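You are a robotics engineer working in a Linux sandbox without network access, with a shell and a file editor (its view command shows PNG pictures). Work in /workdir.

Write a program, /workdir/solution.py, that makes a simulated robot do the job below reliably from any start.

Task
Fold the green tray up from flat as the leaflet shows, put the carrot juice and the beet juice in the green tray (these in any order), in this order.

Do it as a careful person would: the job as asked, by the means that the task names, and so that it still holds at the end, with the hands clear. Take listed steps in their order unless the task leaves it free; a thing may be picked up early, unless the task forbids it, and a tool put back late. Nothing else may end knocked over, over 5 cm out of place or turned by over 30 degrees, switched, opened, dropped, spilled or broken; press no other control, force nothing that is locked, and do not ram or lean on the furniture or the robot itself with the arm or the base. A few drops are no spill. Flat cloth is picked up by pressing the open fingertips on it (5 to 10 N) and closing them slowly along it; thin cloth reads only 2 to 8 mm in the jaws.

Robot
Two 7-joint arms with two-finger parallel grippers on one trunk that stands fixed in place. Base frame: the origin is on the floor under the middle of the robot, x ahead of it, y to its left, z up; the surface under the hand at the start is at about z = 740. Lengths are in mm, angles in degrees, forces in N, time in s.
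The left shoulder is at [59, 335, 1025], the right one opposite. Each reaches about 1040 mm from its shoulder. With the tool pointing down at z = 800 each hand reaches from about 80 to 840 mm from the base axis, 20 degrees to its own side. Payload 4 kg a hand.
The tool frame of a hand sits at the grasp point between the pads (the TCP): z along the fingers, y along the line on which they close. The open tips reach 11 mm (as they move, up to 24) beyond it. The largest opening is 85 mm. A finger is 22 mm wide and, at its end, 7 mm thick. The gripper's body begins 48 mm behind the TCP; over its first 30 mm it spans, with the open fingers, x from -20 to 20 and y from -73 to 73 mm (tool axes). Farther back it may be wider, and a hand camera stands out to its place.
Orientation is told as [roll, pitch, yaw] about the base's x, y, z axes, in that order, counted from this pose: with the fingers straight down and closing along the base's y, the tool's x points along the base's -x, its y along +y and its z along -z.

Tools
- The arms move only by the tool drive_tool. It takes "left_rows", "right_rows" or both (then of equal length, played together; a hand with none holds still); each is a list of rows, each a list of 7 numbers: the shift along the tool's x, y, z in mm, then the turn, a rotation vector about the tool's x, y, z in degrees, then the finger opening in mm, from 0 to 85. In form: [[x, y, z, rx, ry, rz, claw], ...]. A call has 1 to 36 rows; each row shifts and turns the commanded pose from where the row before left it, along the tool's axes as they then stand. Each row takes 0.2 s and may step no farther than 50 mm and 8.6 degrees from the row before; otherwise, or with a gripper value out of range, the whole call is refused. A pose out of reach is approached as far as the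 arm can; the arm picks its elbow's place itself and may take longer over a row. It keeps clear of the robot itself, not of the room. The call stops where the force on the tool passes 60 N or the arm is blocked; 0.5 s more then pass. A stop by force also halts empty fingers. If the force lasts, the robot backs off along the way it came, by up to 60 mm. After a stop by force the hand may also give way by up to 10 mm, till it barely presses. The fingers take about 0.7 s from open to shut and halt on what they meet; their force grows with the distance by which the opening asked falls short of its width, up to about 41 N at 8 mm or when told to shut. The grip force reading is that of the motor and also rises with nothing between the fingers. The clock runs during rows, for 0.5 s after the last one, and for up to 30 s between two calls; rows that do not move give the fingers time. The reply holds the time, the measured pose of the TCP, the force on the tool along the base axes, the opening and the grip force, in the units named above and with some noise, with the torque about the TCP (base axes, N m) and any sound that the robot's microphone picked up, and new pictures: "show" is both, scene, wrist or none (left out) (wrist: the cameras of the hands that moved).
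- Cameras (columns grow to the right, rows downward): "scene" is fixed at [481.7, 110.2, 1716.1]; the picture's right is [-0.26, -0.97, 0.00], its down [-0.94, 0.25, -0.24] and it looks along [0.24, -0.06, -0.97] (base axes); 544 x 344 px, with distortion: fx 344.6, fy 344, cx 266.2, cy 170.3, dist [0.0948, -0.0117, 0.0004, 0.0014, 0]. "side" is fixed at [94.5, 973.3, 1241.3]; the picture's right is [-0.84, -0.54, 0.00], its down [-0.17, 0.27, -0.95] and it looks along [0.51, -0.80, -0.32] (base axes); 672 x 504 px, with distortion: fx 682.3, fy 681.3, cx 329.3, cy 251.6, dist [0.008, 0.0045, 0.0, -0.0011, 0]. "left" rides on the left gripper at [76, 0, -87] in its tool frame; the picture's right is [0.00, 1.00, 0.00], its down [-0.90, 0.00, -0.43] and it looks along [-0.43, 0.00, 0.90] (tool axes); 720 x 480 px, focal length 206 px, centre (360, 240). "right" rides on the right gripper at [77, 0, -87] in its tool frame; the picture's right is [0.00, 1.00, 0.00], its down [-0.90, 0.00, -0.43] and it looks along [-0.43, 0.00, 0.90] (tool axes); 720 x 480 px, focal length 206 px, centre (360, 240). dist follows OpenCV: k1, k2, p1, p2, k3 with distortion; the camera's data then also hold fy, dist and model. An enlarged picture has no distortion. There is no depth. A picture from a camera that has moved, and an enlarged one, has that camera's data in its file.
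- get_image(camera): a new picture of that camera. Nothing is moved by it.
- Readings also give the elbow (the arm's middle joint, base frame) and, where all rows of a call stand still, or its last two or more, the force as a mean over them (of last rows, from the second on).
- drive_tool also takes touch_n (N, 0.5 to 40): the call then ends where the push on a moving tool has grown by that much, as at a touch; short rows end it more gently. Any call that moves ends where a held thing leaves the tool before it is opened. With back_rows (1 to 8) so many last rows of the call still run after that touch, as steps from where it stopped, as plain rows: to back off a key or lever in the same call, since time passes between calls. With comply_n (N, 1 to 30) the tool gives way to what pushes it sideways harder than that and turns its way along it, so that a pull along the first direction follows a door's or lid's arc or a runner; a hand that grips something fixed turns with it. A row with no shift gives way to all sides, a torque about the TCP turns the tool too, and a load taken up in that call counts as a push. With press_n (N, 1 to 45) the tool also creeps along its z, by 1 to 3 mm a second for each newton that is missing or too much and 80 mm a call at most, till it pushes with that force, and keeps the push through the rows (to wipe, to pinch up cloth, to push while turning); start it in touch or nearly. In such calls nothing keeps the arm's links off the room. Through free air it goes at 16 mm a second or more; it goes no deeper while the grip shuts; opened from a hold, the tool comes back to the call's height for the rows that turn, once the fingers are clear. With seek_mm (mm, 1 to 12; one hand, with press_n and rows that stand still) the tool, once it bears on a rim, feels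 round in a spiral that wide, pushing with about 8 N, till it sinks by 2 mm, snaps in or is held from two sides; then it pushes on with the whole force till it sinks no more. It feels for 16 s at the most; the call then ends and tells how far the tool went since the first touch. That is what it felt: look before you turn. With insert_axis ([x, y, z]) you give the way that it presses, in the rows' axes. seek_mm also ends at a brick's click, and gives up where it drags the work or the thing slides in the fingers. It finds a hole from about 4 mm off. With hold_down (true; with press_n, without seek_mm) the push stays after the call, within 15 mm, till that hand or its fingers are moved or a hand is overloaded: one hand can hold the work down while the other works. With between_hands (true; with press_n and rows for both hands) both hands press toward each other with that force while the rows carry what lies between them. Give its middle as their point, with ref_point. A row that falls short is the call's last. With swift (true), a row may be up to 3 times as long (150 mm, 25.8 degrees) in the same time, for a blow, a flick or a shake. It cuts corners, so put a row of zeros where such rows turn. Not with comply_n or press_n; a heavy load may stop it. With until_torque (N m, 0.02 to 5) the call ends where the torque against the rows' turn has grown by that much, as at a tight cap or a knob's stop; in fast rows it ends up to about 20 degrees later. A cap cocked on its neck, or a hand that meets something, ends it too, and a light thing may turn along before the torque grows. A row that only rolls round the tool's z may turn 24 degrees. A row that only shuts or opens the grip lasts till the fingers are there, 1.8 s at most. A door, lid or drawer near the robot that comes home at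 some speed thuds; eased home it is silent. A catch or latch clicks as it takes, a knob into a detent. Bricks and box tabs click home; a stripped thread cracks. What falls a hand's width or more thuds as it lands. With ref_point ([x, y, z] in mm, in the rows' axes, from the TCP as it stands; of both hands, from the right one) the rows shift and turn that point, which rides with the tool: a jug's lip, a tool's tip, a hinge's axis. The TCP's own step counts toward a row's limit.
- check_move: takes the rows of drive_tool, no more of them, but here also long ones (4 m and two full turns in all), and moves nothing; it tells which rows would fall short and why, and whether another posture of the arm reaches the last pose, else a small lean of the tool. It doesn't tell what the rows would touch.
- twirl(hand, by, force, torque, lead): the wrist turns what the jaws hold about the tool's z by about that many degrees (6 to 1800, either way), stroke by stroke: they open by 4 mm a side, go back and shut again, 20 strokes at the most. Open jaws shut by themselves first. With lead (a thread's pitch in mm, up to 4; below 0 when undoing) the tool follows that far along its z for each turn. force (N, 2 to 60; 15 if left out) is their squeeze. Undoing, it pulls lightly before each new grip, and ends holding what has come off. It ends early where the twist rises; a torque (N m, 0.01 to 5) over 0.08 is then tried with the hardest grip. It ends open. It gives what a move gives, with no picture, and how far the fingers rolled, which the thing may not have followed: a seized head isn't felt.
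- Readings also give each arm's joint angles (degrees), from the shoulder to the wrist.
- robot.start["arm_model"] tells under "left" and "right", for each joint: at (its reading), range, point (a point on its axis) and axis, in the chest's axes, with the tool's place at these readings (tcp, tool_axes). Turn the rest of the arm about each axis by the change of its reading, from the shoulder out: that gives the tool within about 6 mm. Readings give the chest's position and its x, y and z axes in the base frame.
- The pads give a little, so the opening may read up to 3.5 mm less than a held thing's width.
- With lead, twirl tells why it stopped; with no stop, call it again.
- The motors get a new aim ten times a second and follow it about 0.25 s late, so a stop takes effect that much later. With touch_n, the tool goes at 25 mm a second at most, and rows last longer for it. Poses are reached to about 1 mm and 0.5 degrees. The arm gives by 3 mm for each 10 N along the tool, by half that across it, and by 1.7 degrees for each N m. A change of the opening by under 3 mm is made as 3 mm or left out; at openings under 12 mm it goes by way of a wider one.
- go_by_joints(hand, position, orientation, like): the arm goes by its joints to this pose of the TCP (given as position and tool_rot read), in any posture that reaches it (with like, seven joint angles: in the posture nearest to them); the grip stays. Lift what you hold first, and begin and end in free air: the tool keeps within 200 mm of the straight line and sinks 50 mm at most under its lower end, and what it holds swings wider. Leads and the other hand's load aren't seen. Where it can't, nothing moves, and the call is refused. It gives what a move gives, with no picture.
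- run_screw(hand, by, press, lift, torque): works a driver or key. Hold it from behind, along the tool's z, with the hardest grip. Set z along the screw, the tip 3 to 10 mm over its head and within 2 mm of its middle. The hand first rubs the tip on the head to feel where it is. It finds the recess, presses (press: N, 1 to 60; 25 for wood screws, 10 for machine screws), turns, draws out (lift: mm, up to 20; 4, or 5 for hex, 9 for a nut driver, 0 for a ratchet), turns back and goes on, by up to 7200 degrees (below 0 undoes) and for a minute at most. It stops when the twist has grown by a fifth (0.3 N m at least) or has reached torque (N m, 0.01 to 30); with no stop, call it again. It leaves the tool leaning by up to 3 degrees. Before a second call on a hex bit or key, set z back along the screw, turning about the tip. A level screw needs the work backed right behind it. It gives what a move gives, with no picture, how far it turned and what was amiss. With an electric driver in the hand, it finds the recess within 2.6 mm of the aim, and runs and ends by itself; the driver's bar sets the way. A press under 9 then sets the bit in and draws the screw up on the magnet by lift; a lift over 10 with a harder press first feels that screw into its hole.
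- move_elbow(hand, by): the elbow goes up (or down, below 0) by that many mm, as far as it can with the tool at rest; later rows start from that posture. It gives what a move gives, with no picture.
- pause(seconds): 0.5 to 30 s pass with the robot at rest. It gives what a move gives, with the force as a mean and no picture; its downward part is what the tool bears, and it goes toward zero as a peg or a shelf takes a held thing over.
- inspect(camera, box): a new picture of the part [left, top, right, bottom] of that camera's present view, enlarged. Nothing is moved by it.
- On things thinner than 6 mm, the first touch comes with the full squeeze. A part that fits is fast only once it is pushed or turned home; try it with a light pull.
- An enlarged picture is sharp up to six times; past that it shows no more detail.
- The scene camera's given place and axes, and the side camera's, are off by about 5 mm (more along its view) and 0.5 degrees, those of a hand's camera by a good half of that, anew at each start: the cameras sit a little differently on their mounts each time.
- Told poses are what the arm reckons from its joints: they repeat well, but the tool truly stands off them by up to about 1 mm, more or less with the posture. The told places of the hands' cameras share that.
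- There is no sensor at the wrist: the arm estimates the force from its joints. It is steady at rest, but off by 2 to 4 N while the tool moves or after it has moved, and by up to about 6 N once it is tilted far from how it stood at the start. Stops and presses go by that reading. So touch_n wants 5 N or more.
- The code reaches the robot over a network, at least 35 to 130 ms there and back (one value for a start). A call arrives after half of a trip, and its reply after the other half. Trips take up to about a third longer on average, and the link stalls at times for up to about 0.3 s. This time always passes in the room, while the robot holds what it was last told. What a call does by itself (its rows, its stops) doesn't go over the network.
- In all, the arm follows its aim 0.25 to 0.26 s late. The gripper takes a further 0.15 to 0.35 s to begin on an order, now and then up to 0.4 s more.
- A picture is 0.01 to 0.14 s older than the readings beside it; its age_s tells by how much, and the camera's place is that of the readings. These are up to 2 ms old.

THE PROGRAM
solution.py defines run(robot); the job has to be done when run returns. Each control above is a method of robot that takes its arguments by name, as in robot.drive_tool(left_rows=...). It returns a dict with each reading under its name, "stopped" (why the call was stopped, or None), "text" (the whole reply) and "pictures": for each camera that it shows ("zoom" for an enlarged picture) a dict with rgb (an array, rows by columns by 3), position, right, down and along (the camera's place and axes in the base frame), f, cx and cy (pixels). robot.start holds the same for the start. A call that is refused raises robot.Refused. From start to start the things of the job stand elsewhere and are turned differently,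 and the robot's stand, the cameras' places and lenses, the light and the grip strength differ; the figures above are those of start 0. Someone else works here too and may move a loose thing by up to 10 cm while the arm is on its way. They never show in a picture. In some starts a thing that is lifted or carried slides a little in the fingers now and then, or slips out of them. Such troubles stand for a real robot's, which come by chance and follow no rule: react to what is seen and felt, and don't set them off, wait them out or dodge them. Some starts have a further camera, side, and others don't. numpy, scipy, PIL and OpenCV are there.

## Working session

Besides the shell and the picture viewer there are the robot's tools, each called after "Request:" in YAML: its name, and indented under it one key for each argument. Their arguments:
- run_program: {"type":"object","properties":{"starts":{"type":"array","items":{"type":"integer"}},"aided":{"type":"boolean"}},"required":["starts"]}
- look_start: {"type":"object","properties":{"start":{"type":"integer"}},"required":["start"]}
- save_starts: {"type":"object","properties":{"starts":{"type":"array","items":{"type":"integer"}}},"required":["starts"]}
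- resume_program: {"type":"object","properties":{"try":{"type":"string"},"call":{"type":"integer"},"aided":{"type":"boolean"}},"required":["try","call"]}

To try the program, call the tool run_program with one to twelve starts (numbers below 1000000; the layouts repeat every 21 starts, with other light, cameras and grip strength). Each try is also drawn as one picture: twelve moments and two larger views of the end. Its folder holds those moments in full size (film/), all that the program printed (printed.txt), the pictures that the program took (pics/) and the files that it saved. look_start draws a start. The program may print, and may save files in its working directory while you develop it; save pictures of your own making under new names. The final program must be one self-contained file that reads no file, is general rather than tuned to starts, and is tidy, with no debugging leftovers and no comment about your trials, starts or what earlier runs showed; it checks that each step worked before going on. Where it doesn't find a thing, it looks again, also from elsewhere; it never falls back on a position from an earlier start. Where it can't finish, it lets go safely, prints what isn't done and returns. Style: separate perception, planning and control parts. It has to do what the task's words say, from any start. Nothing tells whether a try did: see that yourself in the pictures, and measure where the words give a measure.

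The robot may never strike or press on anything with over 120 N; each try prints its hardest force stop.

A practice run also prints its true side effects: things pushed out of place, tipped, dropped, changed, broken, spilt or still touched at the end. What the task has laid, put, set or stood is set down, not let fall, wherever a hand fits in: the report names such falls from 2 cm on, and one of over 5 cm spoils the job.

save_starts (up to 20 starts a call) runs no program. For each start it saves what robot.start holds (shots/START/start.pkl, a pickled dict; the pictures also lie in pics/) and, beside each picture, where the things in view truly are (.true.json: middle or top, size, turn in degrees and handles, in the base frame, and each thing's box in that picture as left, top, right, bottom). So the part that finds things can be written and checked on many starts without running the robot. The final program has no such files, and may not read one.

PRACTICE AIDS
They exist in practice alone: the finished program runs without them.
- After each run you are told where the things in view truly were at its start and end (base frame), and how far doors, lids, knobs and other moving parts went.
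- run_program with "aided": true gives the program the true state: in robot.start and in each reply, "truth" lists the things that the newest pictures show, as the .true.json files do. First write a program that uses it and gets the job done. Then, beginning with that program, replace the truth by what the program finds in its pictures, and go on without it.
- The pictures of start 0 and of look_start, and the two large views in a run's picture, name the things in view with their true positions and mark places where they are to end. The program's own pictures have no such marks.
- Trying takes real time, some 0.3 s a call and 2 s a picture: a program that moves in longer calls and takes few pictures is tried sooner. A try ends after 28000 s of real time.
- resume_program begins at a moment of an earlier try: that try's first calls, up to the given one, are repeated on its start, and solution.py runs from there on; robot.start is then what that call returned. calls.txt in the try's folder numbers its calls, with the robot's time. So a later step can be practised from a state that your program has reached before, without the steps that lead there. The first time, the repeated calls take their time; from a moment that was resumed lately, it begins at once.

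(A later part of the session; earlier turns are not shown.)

```bash
cd /workdir; cat src/50_job.py
```

```text
# ======================================================================== the job

def watch_pose(hand, axes, opening):
    """In the tray's frame: from here a hand's camera sees its own half of the tray."""
    camera, side = axes[:, 0], 1 if hand == "right" else -1
    return Pose(side * (70 + 50 * abs(camera[0])) * U - 55 * camera + CROSSING * Z, axes, opening)


class Job:
    def __init__(self, robot):
        self.arms = Arms(robot)
        self.eyes = Eyes(robot, self.arms)
        self.steps = folding_steps()
        self.holder = None
        self.settled = False        # whether the tray has been given a place to be folded at

    # ------------------------------------------------------------ looking

    def clear_hands(self):
        for hand in sorted(HANDS, key=lambda hand: hand in self.arms.pressing):
            self.arms.park(hand)
        self.holder = None

    def watch(self, hand, axes, opening=20):
        self.arms.travel(hand, self.eyes.tray.to_base(watch_pose(hand, axes, opening)))

    def look(self, hands, outcomes=()):
        """Updates tray and bottles from the scene camera and the cameras of these hands."""
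        heights = {hand: camera_point(self.arms.pose(hand))[2] - self.arms.level for hand in hands}
        views = [self.eyes.close_up()] + [self.eyes.view(hand) for hand in hands if heights[hand] > 115]
        self.eyes.track_bottles(views)
        if not self.eyes.track_tray(views, outcomes):
            self.look_afresh(outcomes)
            raise Setback("the tray was not where it had been")

    def look_afresh(self, outcomes=()):
        """Looks at the whole table with the hands out of the way, and if need be with their cameras."""
        self.clear_hands()
        views = [self.eyes.view("scene")]
        for hand in (None, *HANDS):
            if hand:
                self.watch(hand, tool_axes(-V))
                views.append(self.eyes.view(hand))
                self.arms.park(hand)
            seen = self.eyes.track_bottles(views)
            if self.eyes.track_tray(views, outcomes) and len(seen) == len(JUICES):
                return
        if not self.eyes.track_tray(views, outcomes):
            raise GiveUp("the tray cannot be made out any more")

    def survey(self):
        """Finds the blank, feels for the table, calibrates the cameras on the blank and maps the table."""
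        eyes = self.eyes
        for attempt in range(6):
            try:
                self.clear_hands()
                if eyes.find_blank([eyes.view(name) for name in (("scene", *HANDS) if attempt % 2 else ("scene",))]):
                    views = self.views_of_blank()
                    if eyes.calibrate(views, 0.8 - 0.07 * attempt):
                        eyes.map_table(views)
                        return
            except Setback as setback:
                print(f"Could not survey the table yet: {setback}.")
        raise GiveUp("the green blank was not found")

    def views_of_blank(self):
        """Two views from each hand, the nearer of which also feels for the table, and one from above."""
        eyes, views = self.eyes, []
        farther, nearer = sorted(HANDS, key=lambda hand: eyes.tray["y"] * MIRROR[hand][1])
        for hand in (farther, nearer):
            for camera in (U * MIRROR[hand][1], -V):
                self.watch(hand, tool_axes(camera), 0)
                views.append(eyes.view(hand))
            if hand == nearer:
                if not eyes.find_blank(views[-1:]):
                    raise Setback("the blank is not where it was")
                self.feel_level(hand)
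            self.arms.park(hand)
        return views + [eyes.close_up()]

    def feel_level(self, hand):
        arms, eyes = self.arms, self.eyes
        floor = eyes.tray.to_base(tips_at(np.zeros(3), tool_axes(-V), 0))
        arms.follow(hand, [within_reach(hand, floor.shifted(height * Z)) for height in (150, 70)])
        if not arms.feel(hand, arms.aim[hand].shifted(-150 * Z), 8):
            raise Setback("the table was not felt")
        arms.level = arms.pose(hand).point[2] - finger_reach(0) - CARD
        eyes.tray = Tray(arms.level, eyes.tray.values)

    # ------------------------------------------------------------ folding

    def site(self):
        return site_of(self.eyes.tray, self.eyes.table, self.eyes.obstacles())

    def take_hold(self, grip):
        """Presses the floor down, after a last look from just above it."""
        arms, eyes = self.arms, self.eyes
        arms.park(other_hand(grip.hand))
        self.holder = None
        pose = eyes.tray.to_base(grip.pose)
        arms.travel(grip.hand, pose, [pose])
        arms.follow(grip.hand, [within_reach(grip.hand, pose.shifted(130 * Z))])
        self.look([grip.hand])
        if pose.gap(eyes.tray.to_base(grip.pose))[0] > 12:
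            raise Setback("the tray has been moved")
        arms.press(grip.hand, eyes.tray.to_base(grip.pose), grip.depth)
        self.holder = grip

    def holds(self, grip):
        if self.holder is None or self.holder.hand != grip.hand or max(self.holder.pose.gap(grip.pose)) > 1:
            return False
        miss = self.arms.pose(grip.hand).point - self.eyes.tray.to_base(grip.pose).point
        return np.hypot(*miss[:2]) < 9 and self.arms.upward_force(grip.hand) > 8

    def slide(self, place, grip):
        self.take_hold(grip)
        tray = self.eyes.tray
        move = (place - tray.place) * [1.17, 1.17, 1.7]     # the fingers slip on the card
        aim = tray.changed(dict(zip(PLACE, tray.place + np.clip(move, [-250, -250, -36], [250, 250, 36]))))
        self.arms.follow(grip.hand, [aim.to_base(grip.pose).shifted(-grip.depth * Z)] * 2, 8, 3)
        self.holder = None
        self.eyes.tray = tray.changed(dict(zip(PLACE, place)))
        self.watch(grip.hand, grip.pose.axes, grip.pose.opening)
        self.look([grip.hand])

    def make_room(self, step, attempt):
        """Slides the tray till the step has the reach and room that it needs; the first slide looks far ahead."""
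        steps = [step] + [later for later in self.steps if later is not step]
        wanted = AMPLE - 2 if attempt == 3 else ENOUGH
        for _ in range(4):
            if self.settled and choose_stance(step, self.site())[1] > wanted:
                break
            slide = choose_slide(steps, self.eyes.tray, self.eyes.table, self.eyes.obstacles())
            if slide:
                self.slide(*slide)
            self.settled = True
            if not slide:
                break
        stance, spare = choose_stance(step, self.site(), attempt)
        if spare < -12:
            raise GiveUp(f"there is no room to {step.name}")
        return stance

    def work(self, step, stance, attempt):
        """One go at a step, with a look before and after it."""
        arms, eyes, hand = self.arms, self.eyes, stance.hand
        strokes = step.strokes(stance, eyes.tray, attempt)
        opening = strokes[0].poses[0].opening
        fresh = not self.holds(stance.holder)
        if fresh:
            self.take_hold(stance.holder)
        arms.travel(hand, eyes.tray.to_base(watch_pose(hand, stance.axes, opening)),
                    [eyes.tray.to_base(pose) for pose in outermost(work_poses(step, stance))])
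        if fresh:
            self.look(HANDS)
            if not self.holds(stance.holder):
                raise Setback("the floor is not held as it should be")
        tray, arms.heard = eyes.tray, ""
        try:
            arms.follow(hand, [within_reach(hand, tray.to_base(strokes[0].poses[0]).at_least(tray.level + 170))])
            for stroke in strokes:
                arms.perform(hand, stroke._replace(poses=[tray.to_base(pose) for pose in stroke.poses]))
            if step.sound not in arms.heard:
                raise Setback(f"no {step.sound} was heard")
            eyes.tray = tray.changed(step.result)
        finally:
            self.watch(hand, stance.axes, arms.aim[hand].opening)
            self.look(HANDS, step.outcomes)

    def achieve(self, step):
        for attempt in range(step.tries):
            if step.done(self.eyes.tray):
                return
            try:
                for needed in step.needs:
                    self.make_room(step, attempt)
                    self.achieve(needed)
                self.work(step, self.make_room(step, attempt), attempt)
            except Setback as setback:
                print(f"Could not {step.name} yet: {setback}.")
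        if not step.passable(self.eyes.tray):
            raise GiveUp(f"it was not possible to {step.name}")

    def fold(self):
        while self.steps:
            self.achieve(self.steps[0])
            self.steps.pop(0)

    # ------------------------------------------------------------ filling

    def loose_juices(self):
        eyes = self.eyes
        return [juice for juice in JUICES if juice not in eyes.bottles or not eyes.tray.holds(eyes.bottles[juice])]

    def holding_bottle(self, hand):
        return GRIP_OPENING + 2.5 < self.arms.pose(hand).opening < 2 * BOTTLE_RADIUS + 6

    def pick_up(self, juice, grasp):
        """Closes in on a bottle, looking at it twice on the way, and grips it."""
        arms, eyes, hand = self.arms, self.eyes, grasp.hand
        pose = grasp_pose(grasp, eyes.bottles[juice])
        arms.travel(hand, pose.drawn_back(APPROACH), [pose])
        try:
            for back, tolerance in ((APPROACH, 20), (45, 10)):
                arms.follow(hand, [pose.drawn_back(back)] * 2, 25)
                seen = eyes.track_bottles([eyes.close_up(), eyes.view(hand)])
                pose, before = grasp_pose(grasp, eyes.bottles[juice]), pose
                if juice not in seen or max(pose.gap(before)) > tolerance:
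                    raise Setback("it is not where it was")
            arms.follow(hand, [pose.drawn_back(45), pose], 12)
            arms.set_opening(hand, GRIP_OPENING)
            if not self.holding_bottle(hand):
                raise Setback("the fingers did not shut on its body")
        except Setback:
            arms.set_opening(hand, 85)
            arms.follow(hand, [arms.aim[hand].drawn_back(60)], 20)
            raise

    def bring_over_tray(self, juice, grasp):
        """Carries the bottle over a free spot, following the tray if that is moved; returns the pose for the spot."""
        arms, eyes, hand = self.arms, self.eyes, grasp.hand
        for _ in range(3):
            tray, obstacles = eyes.tray, eyes.obstacles(but=juice)
            rating, turned, spot = choose_set_down(grasp, arms.aim[hand], tray, obstacles)
            if rating < HOPELESS:
                break
            goal = grasp_pose(turned, spot, GRIP_OPENING)
            lifted, over = carry_route(hand, arms.aim[hand], goal, arms.level, obstacles)
            arms.follow(hand, [arms.aim[hand].at_least(arms.level + GRIP_HEIGHT + 20), lifted], 15, laden=True)
            arms.follow(hand, [over], 25, 6, laden=True)
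            eyes.bottles[juice] = Bottle(over.point - GRIP_HEIGHT * Z, Z)
            views = [eyes.close_up(), eyes.view(other_hand(hand))]
            eyes.track_bottles(views, but=juice)
            eyes.track_tray(views)
            if np.abs(eyes.tray.place - tray.place).max() < 12:
                return goal._replace(point=eyes.tray.origin + eyes.tray.axes @ tray.local(goal.point))
        raise Setback("there is no good spot for it")

    def set_down(self, hand, pose):
        """Lowers the bottle till it bears on something, and lets go if that is at the right height."""
        arms = self.arms
        arms.follow(hand, [pose.at_least(arms.aim[hand].point[2])], 25, 6, laden=True)
        height = np.inf
        for force in (6, 8, 10):    # a touch high up counts only if it is felt there again
            touched = arms.feel(hand, pose.shifted(-8 * Z), force)
            height, before = arms.pose(hand).point[2] - pose.point[2], height
            if not touched or height < 5 or before - height < 3:
                break
        if not self.holding_bottle(hand):
            raise Setback("it slipped out of the fingers")
        if height > 35:
            raise Setback("something is in the way under it")
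        arms.set_opening(hand, RELEASE_OPENING)
        arms.follow(hand, [arms.aim[hand].drawn_back(APPROACH)], 20)

    def move_bottle(self, juice, grasp):
        """Stands a bottle in the tray, or else puts it back where it was."""
        arms, hand = self.arms, grasp.hand
        self.pick_up(juice, grasp)
        start, bottle = arms.aim[hand], self.eyes.bottles[juice]
        try:
            goal = self.bring_over_tray(juice, grasp)
            self.set_down(hand, goal)
            bottle = Bottle(goal.point - GRIP_HEIGHT * Z, Z)
        except Setback:
            if self.holding_bottle(hand):
                self.put_back(juice, hand, start)
            else:
                arms.set_opening(hand, RELEASE_OPENING)
            raise
        finally:
            self.eyes.bottles[juice] = bottle

    def put_back(self, juice, hand, pose):
        arms = self.arms
        try:
            way = carry_route(hand, arms.aim[hand], pose, arms.level, self.eyes.obstacles(but=juice))
            arms.follow(hand, way, 25, 6, laden=True)
            self.set_down(hand, pose)
        except Setback as setback:
            if self.holding_bottle(hand):
                raise GiveUp(f"the {juice} juice cannot be set down") from setback

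    def fill(self):
        eyes = self.eyes
        for _ in range(10):
            try:
                self.look_afresh()
                choices = [(*choose_grasp(eyes.bottles[juice], eyes.tray, eyes.obstacles(but=juice)), juice)
                           for juice in self.loose_juices() if juice in eyes.bottles]
                if not choices:
                    return
                rating, grasp, juice = max(choices, key=lambda choice: choice[0])
                if rating < HOPELESS:
                    raise GiveUp(f"the {juice} juice cannot be reached")
                self.move_bottle(juice, grasp)
            except Setback as setback:
                print(f"Could not put the juice in the tray yet: {setback}.")

    def unfinished(self):
        return [step.name for step in self.steps] + [f"put the {juice} juice in the tray"
                                                     for juice in self.loose_juices()]


def run(robot):
    job = Job(robot)
    try:
        job.survey()
        job.fold()
        job.fill()
    except (GiveUp, robot.Refused) as trouble:
        print(f"Stopped: {trouble}.")
    try:
        job.clear_hands()
    except (Setback, robot.Refused) as trouble:
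        print(f"The hands are not clear: {trouble}.")
    unfinished = job.unfinished()
    print("Not done: " + "; ".join(unfinished) + "." if unfinished else "The tray is folded and holds both juices.")
```

```bash
cd /workdir; cat src/23_bottle.py src/24_eyes.py src/30_steps.py
```

```text
# ======================================================================== perception: the bottles

def ramp(values, start, end):
    return np.clip((values - start) / (end - start), 0, 1)


def draw_bottle(view, bottle):
    """The part of a picture round a bottle, and in it the bottle's parts numbered from 1."""
    parts = [(label, *view.project(points)) for label, points in enumerate(bottle.surfaces().values(), 1)]
    size = np.array(view.shape[::-1])
    pixels = np.vstack([pixels for _, pixels, _ in parts])
    low = np.clip(pixels.min(0) - 8, 0, size - 1).astype(int)
    high = np.clip(pixels.max(0) + 8, low + 1, size).astype(int)
    drawing = np.zeros((high - low)[::-1], np.uint8)
    seen_from_foot = (view.position - bottle.middle) @ bottle.axis < 0
    for label, pixels, depth in parts[::-1] if seen_from_foot else parts:
        if depth.min() > 20:
            cv2.fillConvexPoly(drawing, cv2.convexHull(fixed_point(pixels - low)), label, shift=SUBPIXEL)
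    return np.s_[low[1]:high[1], low[0]:high[0]], drawing


class BottleView:
    """How well each pixel of a view suits the parts of one juice bottle."""

    def __init__(self, view, juice):
        self.view = view
        redness, yellowness = view.red - view.green, view.green - view.blue
        hue = ramp(yellowness, 0.45, 0.65) if juice == "carrot" else ramp(yellowness, 0.2, 0.0)
        self.juice = self.shoulder = ramp(redness, 0.3, 0.48) * hue
        if juice == "beet":         # seen at a slant, the dark shoulder mirrors the table and looks dull
            dull = ramp(redness, 0.1, 0.2) * ramp(redness - yellowness, -0.1, 0.04) * ramp(redness, 0.7, 0.5)
            self.shoulder = np.maximum(self.juice, 0.7 * dull)
        self.white = ramp(view.red - view.blue, 0.34, 0.22) * ramp(abs(redness), 0.2, 0.1) * ramp(view.green, 4.3, 4.7)
        self.known = ~view.covered | view.woody | (self.juice > 0.5)
        # The body carries a label and mirrors the table, so only juice counts there.
        self.suits = [self.known * suit for suit in
                      (self.juice, 2 * self.shoulder - 1, 1.2 * self.white - 0.7 - 1.3 * self.juice)]

    def overlap(self, bottle):
        part, drawing = draw_bottle(self.view, bottle)
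        return sum(suit[part][drawing == label].sum() for label, suit in enumerate(self.suits, 1))

    def likeness(self, bottle):
        """Up to 1: juice in the shoulder, a white cap and neither round them; None if out of sight."""
        part, drawing = draw_bottle(self.view, bottle)
        shoulder, cap = ((drawing == label) & self.known[part] for label in (2, 3))
        around = (cv2.dilate(drawing, disc(6)) > 0) & (cv2.dilate(drawing, disc(2)) == 0)
        if min(shoulder.sum(), cap.sum()) < 25 or (shoulder | cap).sum() < 0.6 * (drawing >= 2).sum():
            return None
        inside = min(1.3 * self.shoulder[part][shoulder].mean(), 0.7 + self.suits[2][part][cap].mean(), 1)
        return inside - 2.5 * self.shoulder[part][around].mean() - 0.5 * self.white[part][around].mean()


def likeness(sights, bottle):
    values = [value for value in (sight.likeness(bottle) for sight in sights) if value is not None]
    return sum(values) / (len(values) + 0.2)


def fit_bottle(sights, bottle, step=6.0):
    """Moves a standing or lying bottle till it fits the pictures best."""
    x, y, z = bottle.middle
    if bottle.upright:
        build, start = partial(Bottle.standing, bottle.foot[2]), (x, y)
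    else:
        build, start = partial(Bottle.lying, z - BOTTLE_RADIUS), (x, y, azimuth(bottle.axis))
    best, _ = pattern_search(lambda v: sum(s.overlap(build(*v)) for s in sights), start, [step] * len(start), 4)
    return build(*best)


def juice_patches(sights, table, heights):
    """Middles of the patches of the juice's colour, taken to be at these heights over the table."""
    middles = []
    for height, sight in product(heights, sights):
        chart = Chart(table.level + height, 4.0)
        near = (table.inside(chart.points) > -20) & (np.linalg.norm(chart.points[..., :2], axis=-1) < 1080)
        patches = cv2.dilate(((chart.lay(sight.view, sight.shoulder) > 0.5) & near).astype(np.uint8), disc(2))
        _, _, sizes, centres = cv2.connectedComponentsWithStats(patches)
        for size, (column, row) in zip(sizes[1:, cv2.CC_STAT_AREA] * chart.cell ** 2, centres[1:]):
            middle = chart.points[int(row), int(column), :2]
            if 700 < size < 16000 and all(np.linalg.norm(middle - other) > 20 for other in middles):
                middles.append(middle)
    return middles


def search_bottle(sights, table, upright):
    """The likeliest standing or lying bottle on the table, or None."""
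    found = []
    for middle in juice_patches(sights, table, (92, 60) if upright else (35,)):
        if upright:
            guesses = [Bottle.standing(table.level, *(middle + shift)) for shift in grid([-14, 0, 14], [-14, 0, 14])]
        else:
            guesses = [Bottle.lying(table.level, *(middle + shift * heading(direction)[:2]), direction)
                       for direction, shift in grid(np.arange(0, 360, 20), [-25, 5, 45])]
        guess = max(guesses, key=lambda bottle: sum(sight.overlap(bottle) for sight in sights))
        if likeness(sights, guess) > -0.1:
            found.append(fit_bottle(sights, guess))
    best = max(found, key=partial(likeness, sights), default=None)
    return best if best and likeness(sights, best) > 0.35 else None

# ======================================================================== perception: keeping track

STATED_LEVEL = 740.0        # the table's rough height; it is felt for before the work begins


class Eyes:
    """Takes the pictures and keeps what is known of table, tray and bottles."""

    def __init__(self, robot, arms):
        self.robot, self.arms = robot, arms
        self.cameras = {name: Camera(name) for name in ("scene", *HANDS)}
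        self.tray = Tray(STATED_LEVEL, {"x": 0.0, "y": 0.0, "yaw": -90.0})
        self.table = None
        self.bottles = {}
        self.scene = None

    def obstacles(self, but=None):
        return [self.table] + [bottle for juice, bottle in self.bottles.items() if juice != but]

    def view(self, name):
        view = View(self.cameras[name], self.robot.get_image(camera=name)["pictures"][name], self.arms.reading)
        if name == "scene":
            self.scene = view
        return view

    def close_up(self):
        """The scene camera's picture, enlarged round the tray and the bottles."""
        blank = Tray(self.tray.level, dict(zip(PLACE, self.tray.place)))
        points = blank.outlines() + [points for b in self.bottles.values() for points in b.surfaces().values()]
        pixels, size = self.scene.pixels(np.vstack(points)), np.array(self.scene.shape[::-1])
        extent = size * min(((np.ptp(pixels, axis=0) + 30) / size).max(), 1)
        low = np.clip((pixels.min(0) + pixels.max(0) - extent) / 2, 0, size - extent)
        reply = self.robot.inspect(camera="scene", box=[int(value) for value in (*low, *(low + extent))])
        return View(self.cameras["scene"], reply["pictures"]["zoom"], self.arms.reading)

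    def find_blank(self, views):
        """Searches for the flat blank in views of different cameras, whose mounts are not yet known."""
        tray = search_tray(views, self.tray.changed({"yaw": -90.0}))
        for view in views:
            balance_colours(view, tray)
        for _ in range(2):
            tray = fit_edges(views, tray, dict.fromkeys(PLACE, 10.0), [view.camera for view in views])
        found = agreement(views, tray) > 0.6
        self.forget_mounts()
        if found:
            self.tray = tray
        return found

    def forget_mounts(self):
        for camera in self.cameras.values():
            camera.mount = np.zeros(6)

    def calibrate(self, views, least_agreement):
        """Learns the cameras' mounting errors from views of the blank; False if they disagree."""
        hand_views = [view for view in views if view.camera.name in HANDS]
        tray = fit_silhouette(hand_views, self.tray, dict.fromkeys(PLACE, 4.0))
        for _ in range(2):
            tray = fit_edges(hand_views, tray, dict.fromkeys(PLACE, 20.0), [self.cameras[hand] for hand in HANDS])
        for view in views:
            if view not in hand_views:
                apparent = fit_silhouette([view], tray, dict.fromkeys(PLACE, 4.0))
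                view.camera.mount[:3] += view.told_axes.T @ (tray.origin - apparent.origin)
            balance_colours(view, tray)
        tray = fit_edges(views, tray, dict.fromkeys(PLACE, 20.0), list(self.cameras.values()))
        if min(agreement([view], tray) for view in views) < least_agreement:
            self.forget_mounts()
            return False
        self.tray = tray
        return True

    def map_table(self, views):
        self.table = Table(self.view("scene"), [view for view in views if view.camera.name in HANDS], self.tray)
        self.track_bottles([self.scene])

    def track_bottles(self, views, but=None):
        """Refits each bottle, searching where it is not as it was; returns those that were seen."""
        seen = []
        for juice in (juice for juice in JUICES if juice != but):
            sights, known = [BottleView(view, juice) for view in views], self.bottles.get(juice)
            if known and all(sight.likeness(known) is None for sight in sights):
                continue
            found = [fit_bottle(sights, known, 3.0)] if known else []
            if not found or likeness(sights, found[0]) < 0.5:
                found += [search_bottle(sights, self.table, upright) for upright in (True, False)]
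            best = max(filter(None, found), key=lambda b: likeness(sights, b) + 0.15 * b.upright, default=None)
            if best and likeness(sights, best) > 0.3:
                if not known:
                    self.table.leave_out([best])
                self.bottles[juice] = best
                seen.append(juice)
        return seen

    def track_tray(self, views, outcomes=()):
        """Refits the tray, searching if it is not where it was; False if it was not recognised."""
        for view in views:
            for bottle in self.bottles.values():
                part, drawing = draw_bottle(view, bottle)
                view.hidden[part] |= cv2.dilate(drawing, disc(4)) > 0
            view.classify()
        tray = refit_tray(views, self.tray, outcomes)
        if agreement(views, tray) < 0.8:
            tray = max(tray, refit_tray(views, search_tray(views, self.tray), outcomes), key=partial(agreement, views))
        found = agreement(views, tray) > 0.5
        if found:
            self.tray = tray
        return found

# ======================================================================== planning: the folding steps
# All poses here are in the tray's frame; side +1 is its right end or its far wall.

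# pace: mm a row; limit: the upward force that ends the step; until: the opening for which it is repeated
Stroke = namedtuple("Stroke", "poses pace limit until", defaults=[np.inf, np.inf])
Grip = namedtuple("Grip", "hand pose depth")        # a hand that presses the floor down
Stance = namedtuple("Stance", "hand axes holder")


def hand_at(side):
    return HANDS[side > 0]


def end_holder(side):
    """The other hand presses the floor with parted fingers, leaning away from the end at this side."""
    return Grip(hand_at(-side), tips_at(-35 * side * U, tool_axes(side * U, -side * U, 25), 30), 7)


class Flap:
    """Poses of the fingers that push a flap which is hinged on the floor."""

    def __init__(self, crease, outward, length, axes):
        self.crease, self.outward, self.length, self.axes = crease, outward, length, axes

    def at(self, out, height):
        """The pads' leading edge this far outside the crease and this high."""
        return tips_at(self.crease + (out + PAD_HALF_WIDTH) * self.outward + height * Z, self.axes, 20)

    def arc(self, width, height, angles):
        return [self.at(width * cos(a), height * sin(a)) for a in angles]

    def prise(self, push, attempt):
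        """Presses against the flap's edge and lifts it by friction, twice, to get under it."""
        outside = self.length + 6 + 1.5 * min(attempt, 2)
        strokes = [Stroke([self.at(outside, 70), self.at(outside, 8)], 30, 15)]
        for depth in (push - 1, push):
            strokes += [Stroke([self.at(outside, 6)] + [self.at(outside, -1.5)] * 2
                               + [self.at(self.length - depth, -1.5)], 3),
                        Stroke([self.at(self.length - depth, 4.5)], 2)]
        return strokes


def choices(key, *angles):
    return [{key: angle} for angle in range(*angles)]


class Step:
    """A fold: the shape that it should leave (result), others that it may leave (outcomes), and its strokes."""

    needs = ()          # steps that have to hold good whenever this one is tried
    tries = 6
    sound = ""          # what has to be heard if it works

    def passable(self, tray):
        """Whether the job can go on once all tries are spent."""
        return self.done(tray)


class RaiseWall(Step):
    """Folds a long wall well past upright, so that it springs back to upright."""

    def __init__(self, side):
        self.side, self.key = side, ("wall", side)
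        self.name = f"raise the {'far' if side > 0 else 'near'} wall"
        ears = [("ear", end, side) for end in (-1, 1)]      # pressing the wall flat bends them outwards
        self.result = {self.key: 87.0} | dict.fromkeys(ears, -37.0)
        self.outcomes = [choices(self.key, 0, 130, 6)] + [choices(ear, -60, 1, 10) for ear in ears]

    def done(self, tray):
        return tray[self.key] > 81

    def stances(self):
        across = 34 if self.side < 0 else -26       # clear of this wall's ears, and of the near wall once it stands
        for end in (1, -1):
            hold = tips_at(np.array([-28 * end, across, 0]), tool_axes(-V, -end * U, 35), 0)
            for camera in (-V, V):
                yield Stance(hand_at(end), tool_axes(camera), Grip(hand_at(-end), hold, 13))

    def strokes(self, stance, tray, attempt):
        along = 24 * U if stance.hand == "right" else -24 * U
        flap, push = Flap(along + self.side * HALF_WIDTH * V, self.side * V, WALL, stance.axes), 4 + min(attempt, 2)
        upright = [flap.at((WALL - push) * cos(a), 51 * sin(a) - (a - 35) / 4) for a in range(35, 91, 5)]
        over = [flap.at(41 * cos(a), 41 * sin(a) + 1 - cos(a)) for a in range(100, 171, 10)]
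        return flap.prise(push, attempt) + [
            Stroke(flap.arc(WALL - push, 51, np.arange(8, 30, 3.3)), 3.2),
            Stroke(upright + over, 8),
            Stroke([flap.at(-42, -2)], 4),
            Stroke(over[:2:-1], 12),
            Stroke(over[2::-1] + [flap.at(8, 40)], 3),
            Stroke([flap.at(20, 45), flap.at(25, 90)], 15)]


class TurnEar(Step):
    """Sweeps an ear inwards, well past square, with the shut fingers."""

    def __init__(self, end, side):
        self.end, self.side, self.key = end, side, ("ear", end, side)
        self.name = f"turn in the {'far' if side > 0 else 'near'} {hand_at(end)} ear"
        self.result = {self.key: 86.0}
        self.outcomes = [choices(self.key, -70, 91, 8), choices(("wall", side), 60, 95, 4)]

    def done(self, tray):
        return tray[self.key] > 60

    def stances(self):
        for camera in (-V, V):
            yield Stance(hand_at(self.end), tool_axes(camera), end_holder(self.end))

    def strokes(self, stance, tray, attempt):
        hinge = np.array([self.end * EAR_CREASE, self.side * (HALF_WIDTH + 1), 0])

        def behind(angle, height=12.0, gap=1.0):
            ear, face = (self.end * cos(a) * U - self.side * sin(a) * V for a in (angle, angle + 90))
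            pad = np.abs(face @ stance.axes[:, :2]) @ [PAD_HALF_WIDTH, PAD_THICKNESS]
            return tips_at(hinge + 33 * ear - (pad + gap) * face + height * Z, stance.axes, 0)

        start = -55 - 8 * min(attempt, 2)
        flat = [behind(150 + 5 * i, 12 + 2.5 * i) for i in range(5)]    # higher up, the wall can give way
        return [Stroke([behind(start, 80, 9), behind(start, gap=9)], 20, 12),
                Stroke([behind(a) for a in np.linspace(start, 138, 17)] + flat + flat[-1:], 10),
                Stroke(flat[::-2] + [behind(a) for a in np.linspace(138, 60, 8)] + [behind(55, 90)], 15)]


class SquareWall(Step):
    """Pushes a wall back upright; turning the ears drags it outwards, which lifts their tops."""

    tries = 2

    def __init__(self, end, side):
        self.end, self.side, self.key = end, side, ("wall", side)
        self.name = f"square the {'far' if side > 0 else 'near'} wall"
        self.result = {self.key: 87.0}
        self.outcomes = [choices(self.key, 60, 95, 4)]

    def done(self, tray):
        return tray[self.key] > 85

    def passable(self, tray):
        return True

    def stances(self):
        for camera in (-V, V):
            yield Stance(hand_at(self.end), tool_axes(camera), end_holder(self.end))

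    def strokes(self, stance, tray, attempt):
        flap = Flap(self.end * 55 * U + self.side * HALF_WIDTH * V, self.side * V, WALL, stance.axes)
        return [Stroke([flap.at(26, 90), flap.at(26, 40)], 25, 12),
                Stroke([flap.at(-3 - min(attempt, 2), 40)] * 2, 4),
                Stroke([flap.at(8, 40)], 2),
                Stroke([flap.at(20, 90)], 25)]


class EndStep(Step):
    """What the steps at an end have in common."""

    def __init__(self, end, verb, shape):
        self.end = end
        self.name = f"{verb} the {hand_at(end)} end"
        self.result = end_shape(end, *shape)
        bends = ((0, 0), (10, 10), (28, 2), (50, 5), (35, 40), (35, 70), (80, 10), (83, 96))
        self.outcomes = [[end_shape(end, outer, *bend) for outer in range(0, 91, 10) for bend in bends]]

    def angles(self, tray):
        return np.array([tray[kind, self.end] for kind in END_PANELS])

    def edge(self, tray):
        """How far out from its crease and how high the flap's free edge stands."""
        slopes, lengths = np.cumsum(self.angles(tray)), list(END_PANELS.values())
        return cos(slopes) @ lengths, sin(slopes) @ lengths

    def curled(self, tray):
        return self.angles(tray).sum() > 115


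class RaiseEnd(EndStep):
    """Bends an end flap up, so that it stays raised."""

    def __init__(self, end):
        super().__init__(end, "raise", (32.0, 20.0, 3.0))

    def done(self, tray):
        return self.edge(tray)[1] > 56 or self.curled(tray)

    def stances(self):
        for camera in (-U, U):
            yield Stance(hand_at(self.end), tool_axes(self.end * camera), end_holder(self.end))

    def strokes(self, stance, tray, attempt):
        flap, push = Flap(self.end * HALF_LENGTH * U, self.end * U, END_FLAP, stance.axes), 3.3 + min(attempt, 2)
        out, height = self.edge(tray)
        if height < 20:
            strokes = flap.prise(push, attempt) + [
                Stroke(flap.arc(END_FLAP - push, 106, np.arange(3.8, 20.1, 1.6)), 3.2),
                Stroke(flap.arc(END_FLAP - push, 104, range(22, 51, 2)), 4)]
        else:
            chord, slope = np.hypot(out, height), np.degrees(np.arctan2(height, out))
            strokes = [Stroke([flap.at(out + 10, 100), flap.at(out + 10, height - 12)], 30, 15),
                       Stroke([flap.at(chord * cos(a) - push, chord * sin(a) - 10)
                               for a in np.linspace(slope, 56, 12)], 4)]
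        return strokes + [Stroke([flap.at(50, 86), flap.at(30, 86), flap.at(10, 82), flap.at(-3, 82)], 7),
                          Stroke([flap.at(50, 60), flap.at(95, 55), flap.at(100, 120)], 20)]


class PinchStep(EndStep):
    """A step in which the fingers stand astride an end."""

    def stances(self):
        for camera in (-V, V):
            yield Stance(hand_at(self.end), tool_axes(camera), end_holder(self.end))

    def astride(self, stance, inner, height, opening=36):
        """The inner finger's pad this far from the tray's middle."""
        return tips_at(self.end * (inner + opening / 2) * U + height * Z, stance.axes, opening)


class RollEnd(PinchStep):
    """One finger rolls the raised flap over the ears; both then pinch it till its tabs catch."""

    def __init__(self, end):
        super().__init__(end, "lock", LOCKED_END)
        self.result["seated", end] = False
        self.needs = [SquareWall(end, -1), SquareWall(end, 1), RaiseEnd(end)]

    def done(self, tray):
        return tray.locked(self.end)

    def strokes(self, stance, tray, attempt):
        at = partial(self.astride, stance)
        if self.curled(tray):       # push the outer wall up and drag over its top
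            upright = [at(100 + 52 * cos(a), 52 * sin(a) - 9) for a in range(30, 91, 10)]
            strokes = [Stroke([at(162, 120), at(162, 17)], 30, 12), Stroke(upright, 6),
                       Stroke([at(99, 50), at(95, 53), at(90, 53.5), at(80, 52), at(70, 50, 44)], 3, 22)]
        else:                       # push the whole flap upright, then bend it over
            upright = [at(180, 48), at(170, 60), at(158, 71), at(130, 80), at(97, 84, 50)]
            strokes = [Stroke([at(196, 120), at(196, 42)], 30, 12), Stroke(upright, 17),
                       Stroke([at(95 - 34 * sin(a), 55 + 34 * cos(a), 50) for a in range(15, 91, 15)], 10, 15)]
        down = [(60, 45, 48), (57, 38, 38), (57, 32, 36), (63, 25, 30), (69, 19, 24)]
        pinch = [at(75, 11, 18)] * 3 + [at(87, height, 0) for height in (11, 11, 12, 13, 14, 15, 16, 16, 16, 14)]
        return strokes + [*[Stroke([at(*place)] * 2, 5, 18) for place in down],
                          Stroke(pinch, 6, until=10),
                          Stroke([at(77, 15, 21)] * 4 + [at(77, 90, 21)], 25)]


class SeatEnd(PinchStep):
    """Pinches a locked end once more, so that its tabs drop into their slots, and presses them home."""

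    tries, sound = 3, "click"

    def __init__(self, end):
        super().__init__(end, "seat", LOCKED_END)
        self.result["seated", end] = True
        self.needs = [RollEnd(end)]

    def done(self, tray):
        return tray.locked(self.end) and tray["seated", self.end]

    def passable(self, tray):
        return tray.locked(self.end)

    def strokes(self, stance, tray, attempt):
        at = partial(self.astride, stance)
        return [Stroke([at(76, 80, 24), at(76, 45, 24)], 18, 12),
                Stroke([at(76, 14, 24)], 16, 12),
                Stroke([at(88, height, 0) for height in (14, 14, 14, 14, 14, 12, 10)], 6, until=10),
                Stroke([at(77, 12, 21)] * 5 + [at(77, 70, 21)] + [at(88, 64, 0)] * 4, 25),
                Stroke([at(88, 49, 0)] * 2 + [at(88, 58, 0)], 3)]


def folding_steps():
    """The leaflet's order: long walls, ears, then the ends."""
    steps = [RaiseWall(side) for side in (-1, 1)] + [TurnEar(end, side) for end in (1, -1) for side in (-1, 1)]
    for end in (-1, 1):
        roll = RollEnd(end)
        steps += [*roll.needs, roll, SeatEnd(end)]
    return steps
```

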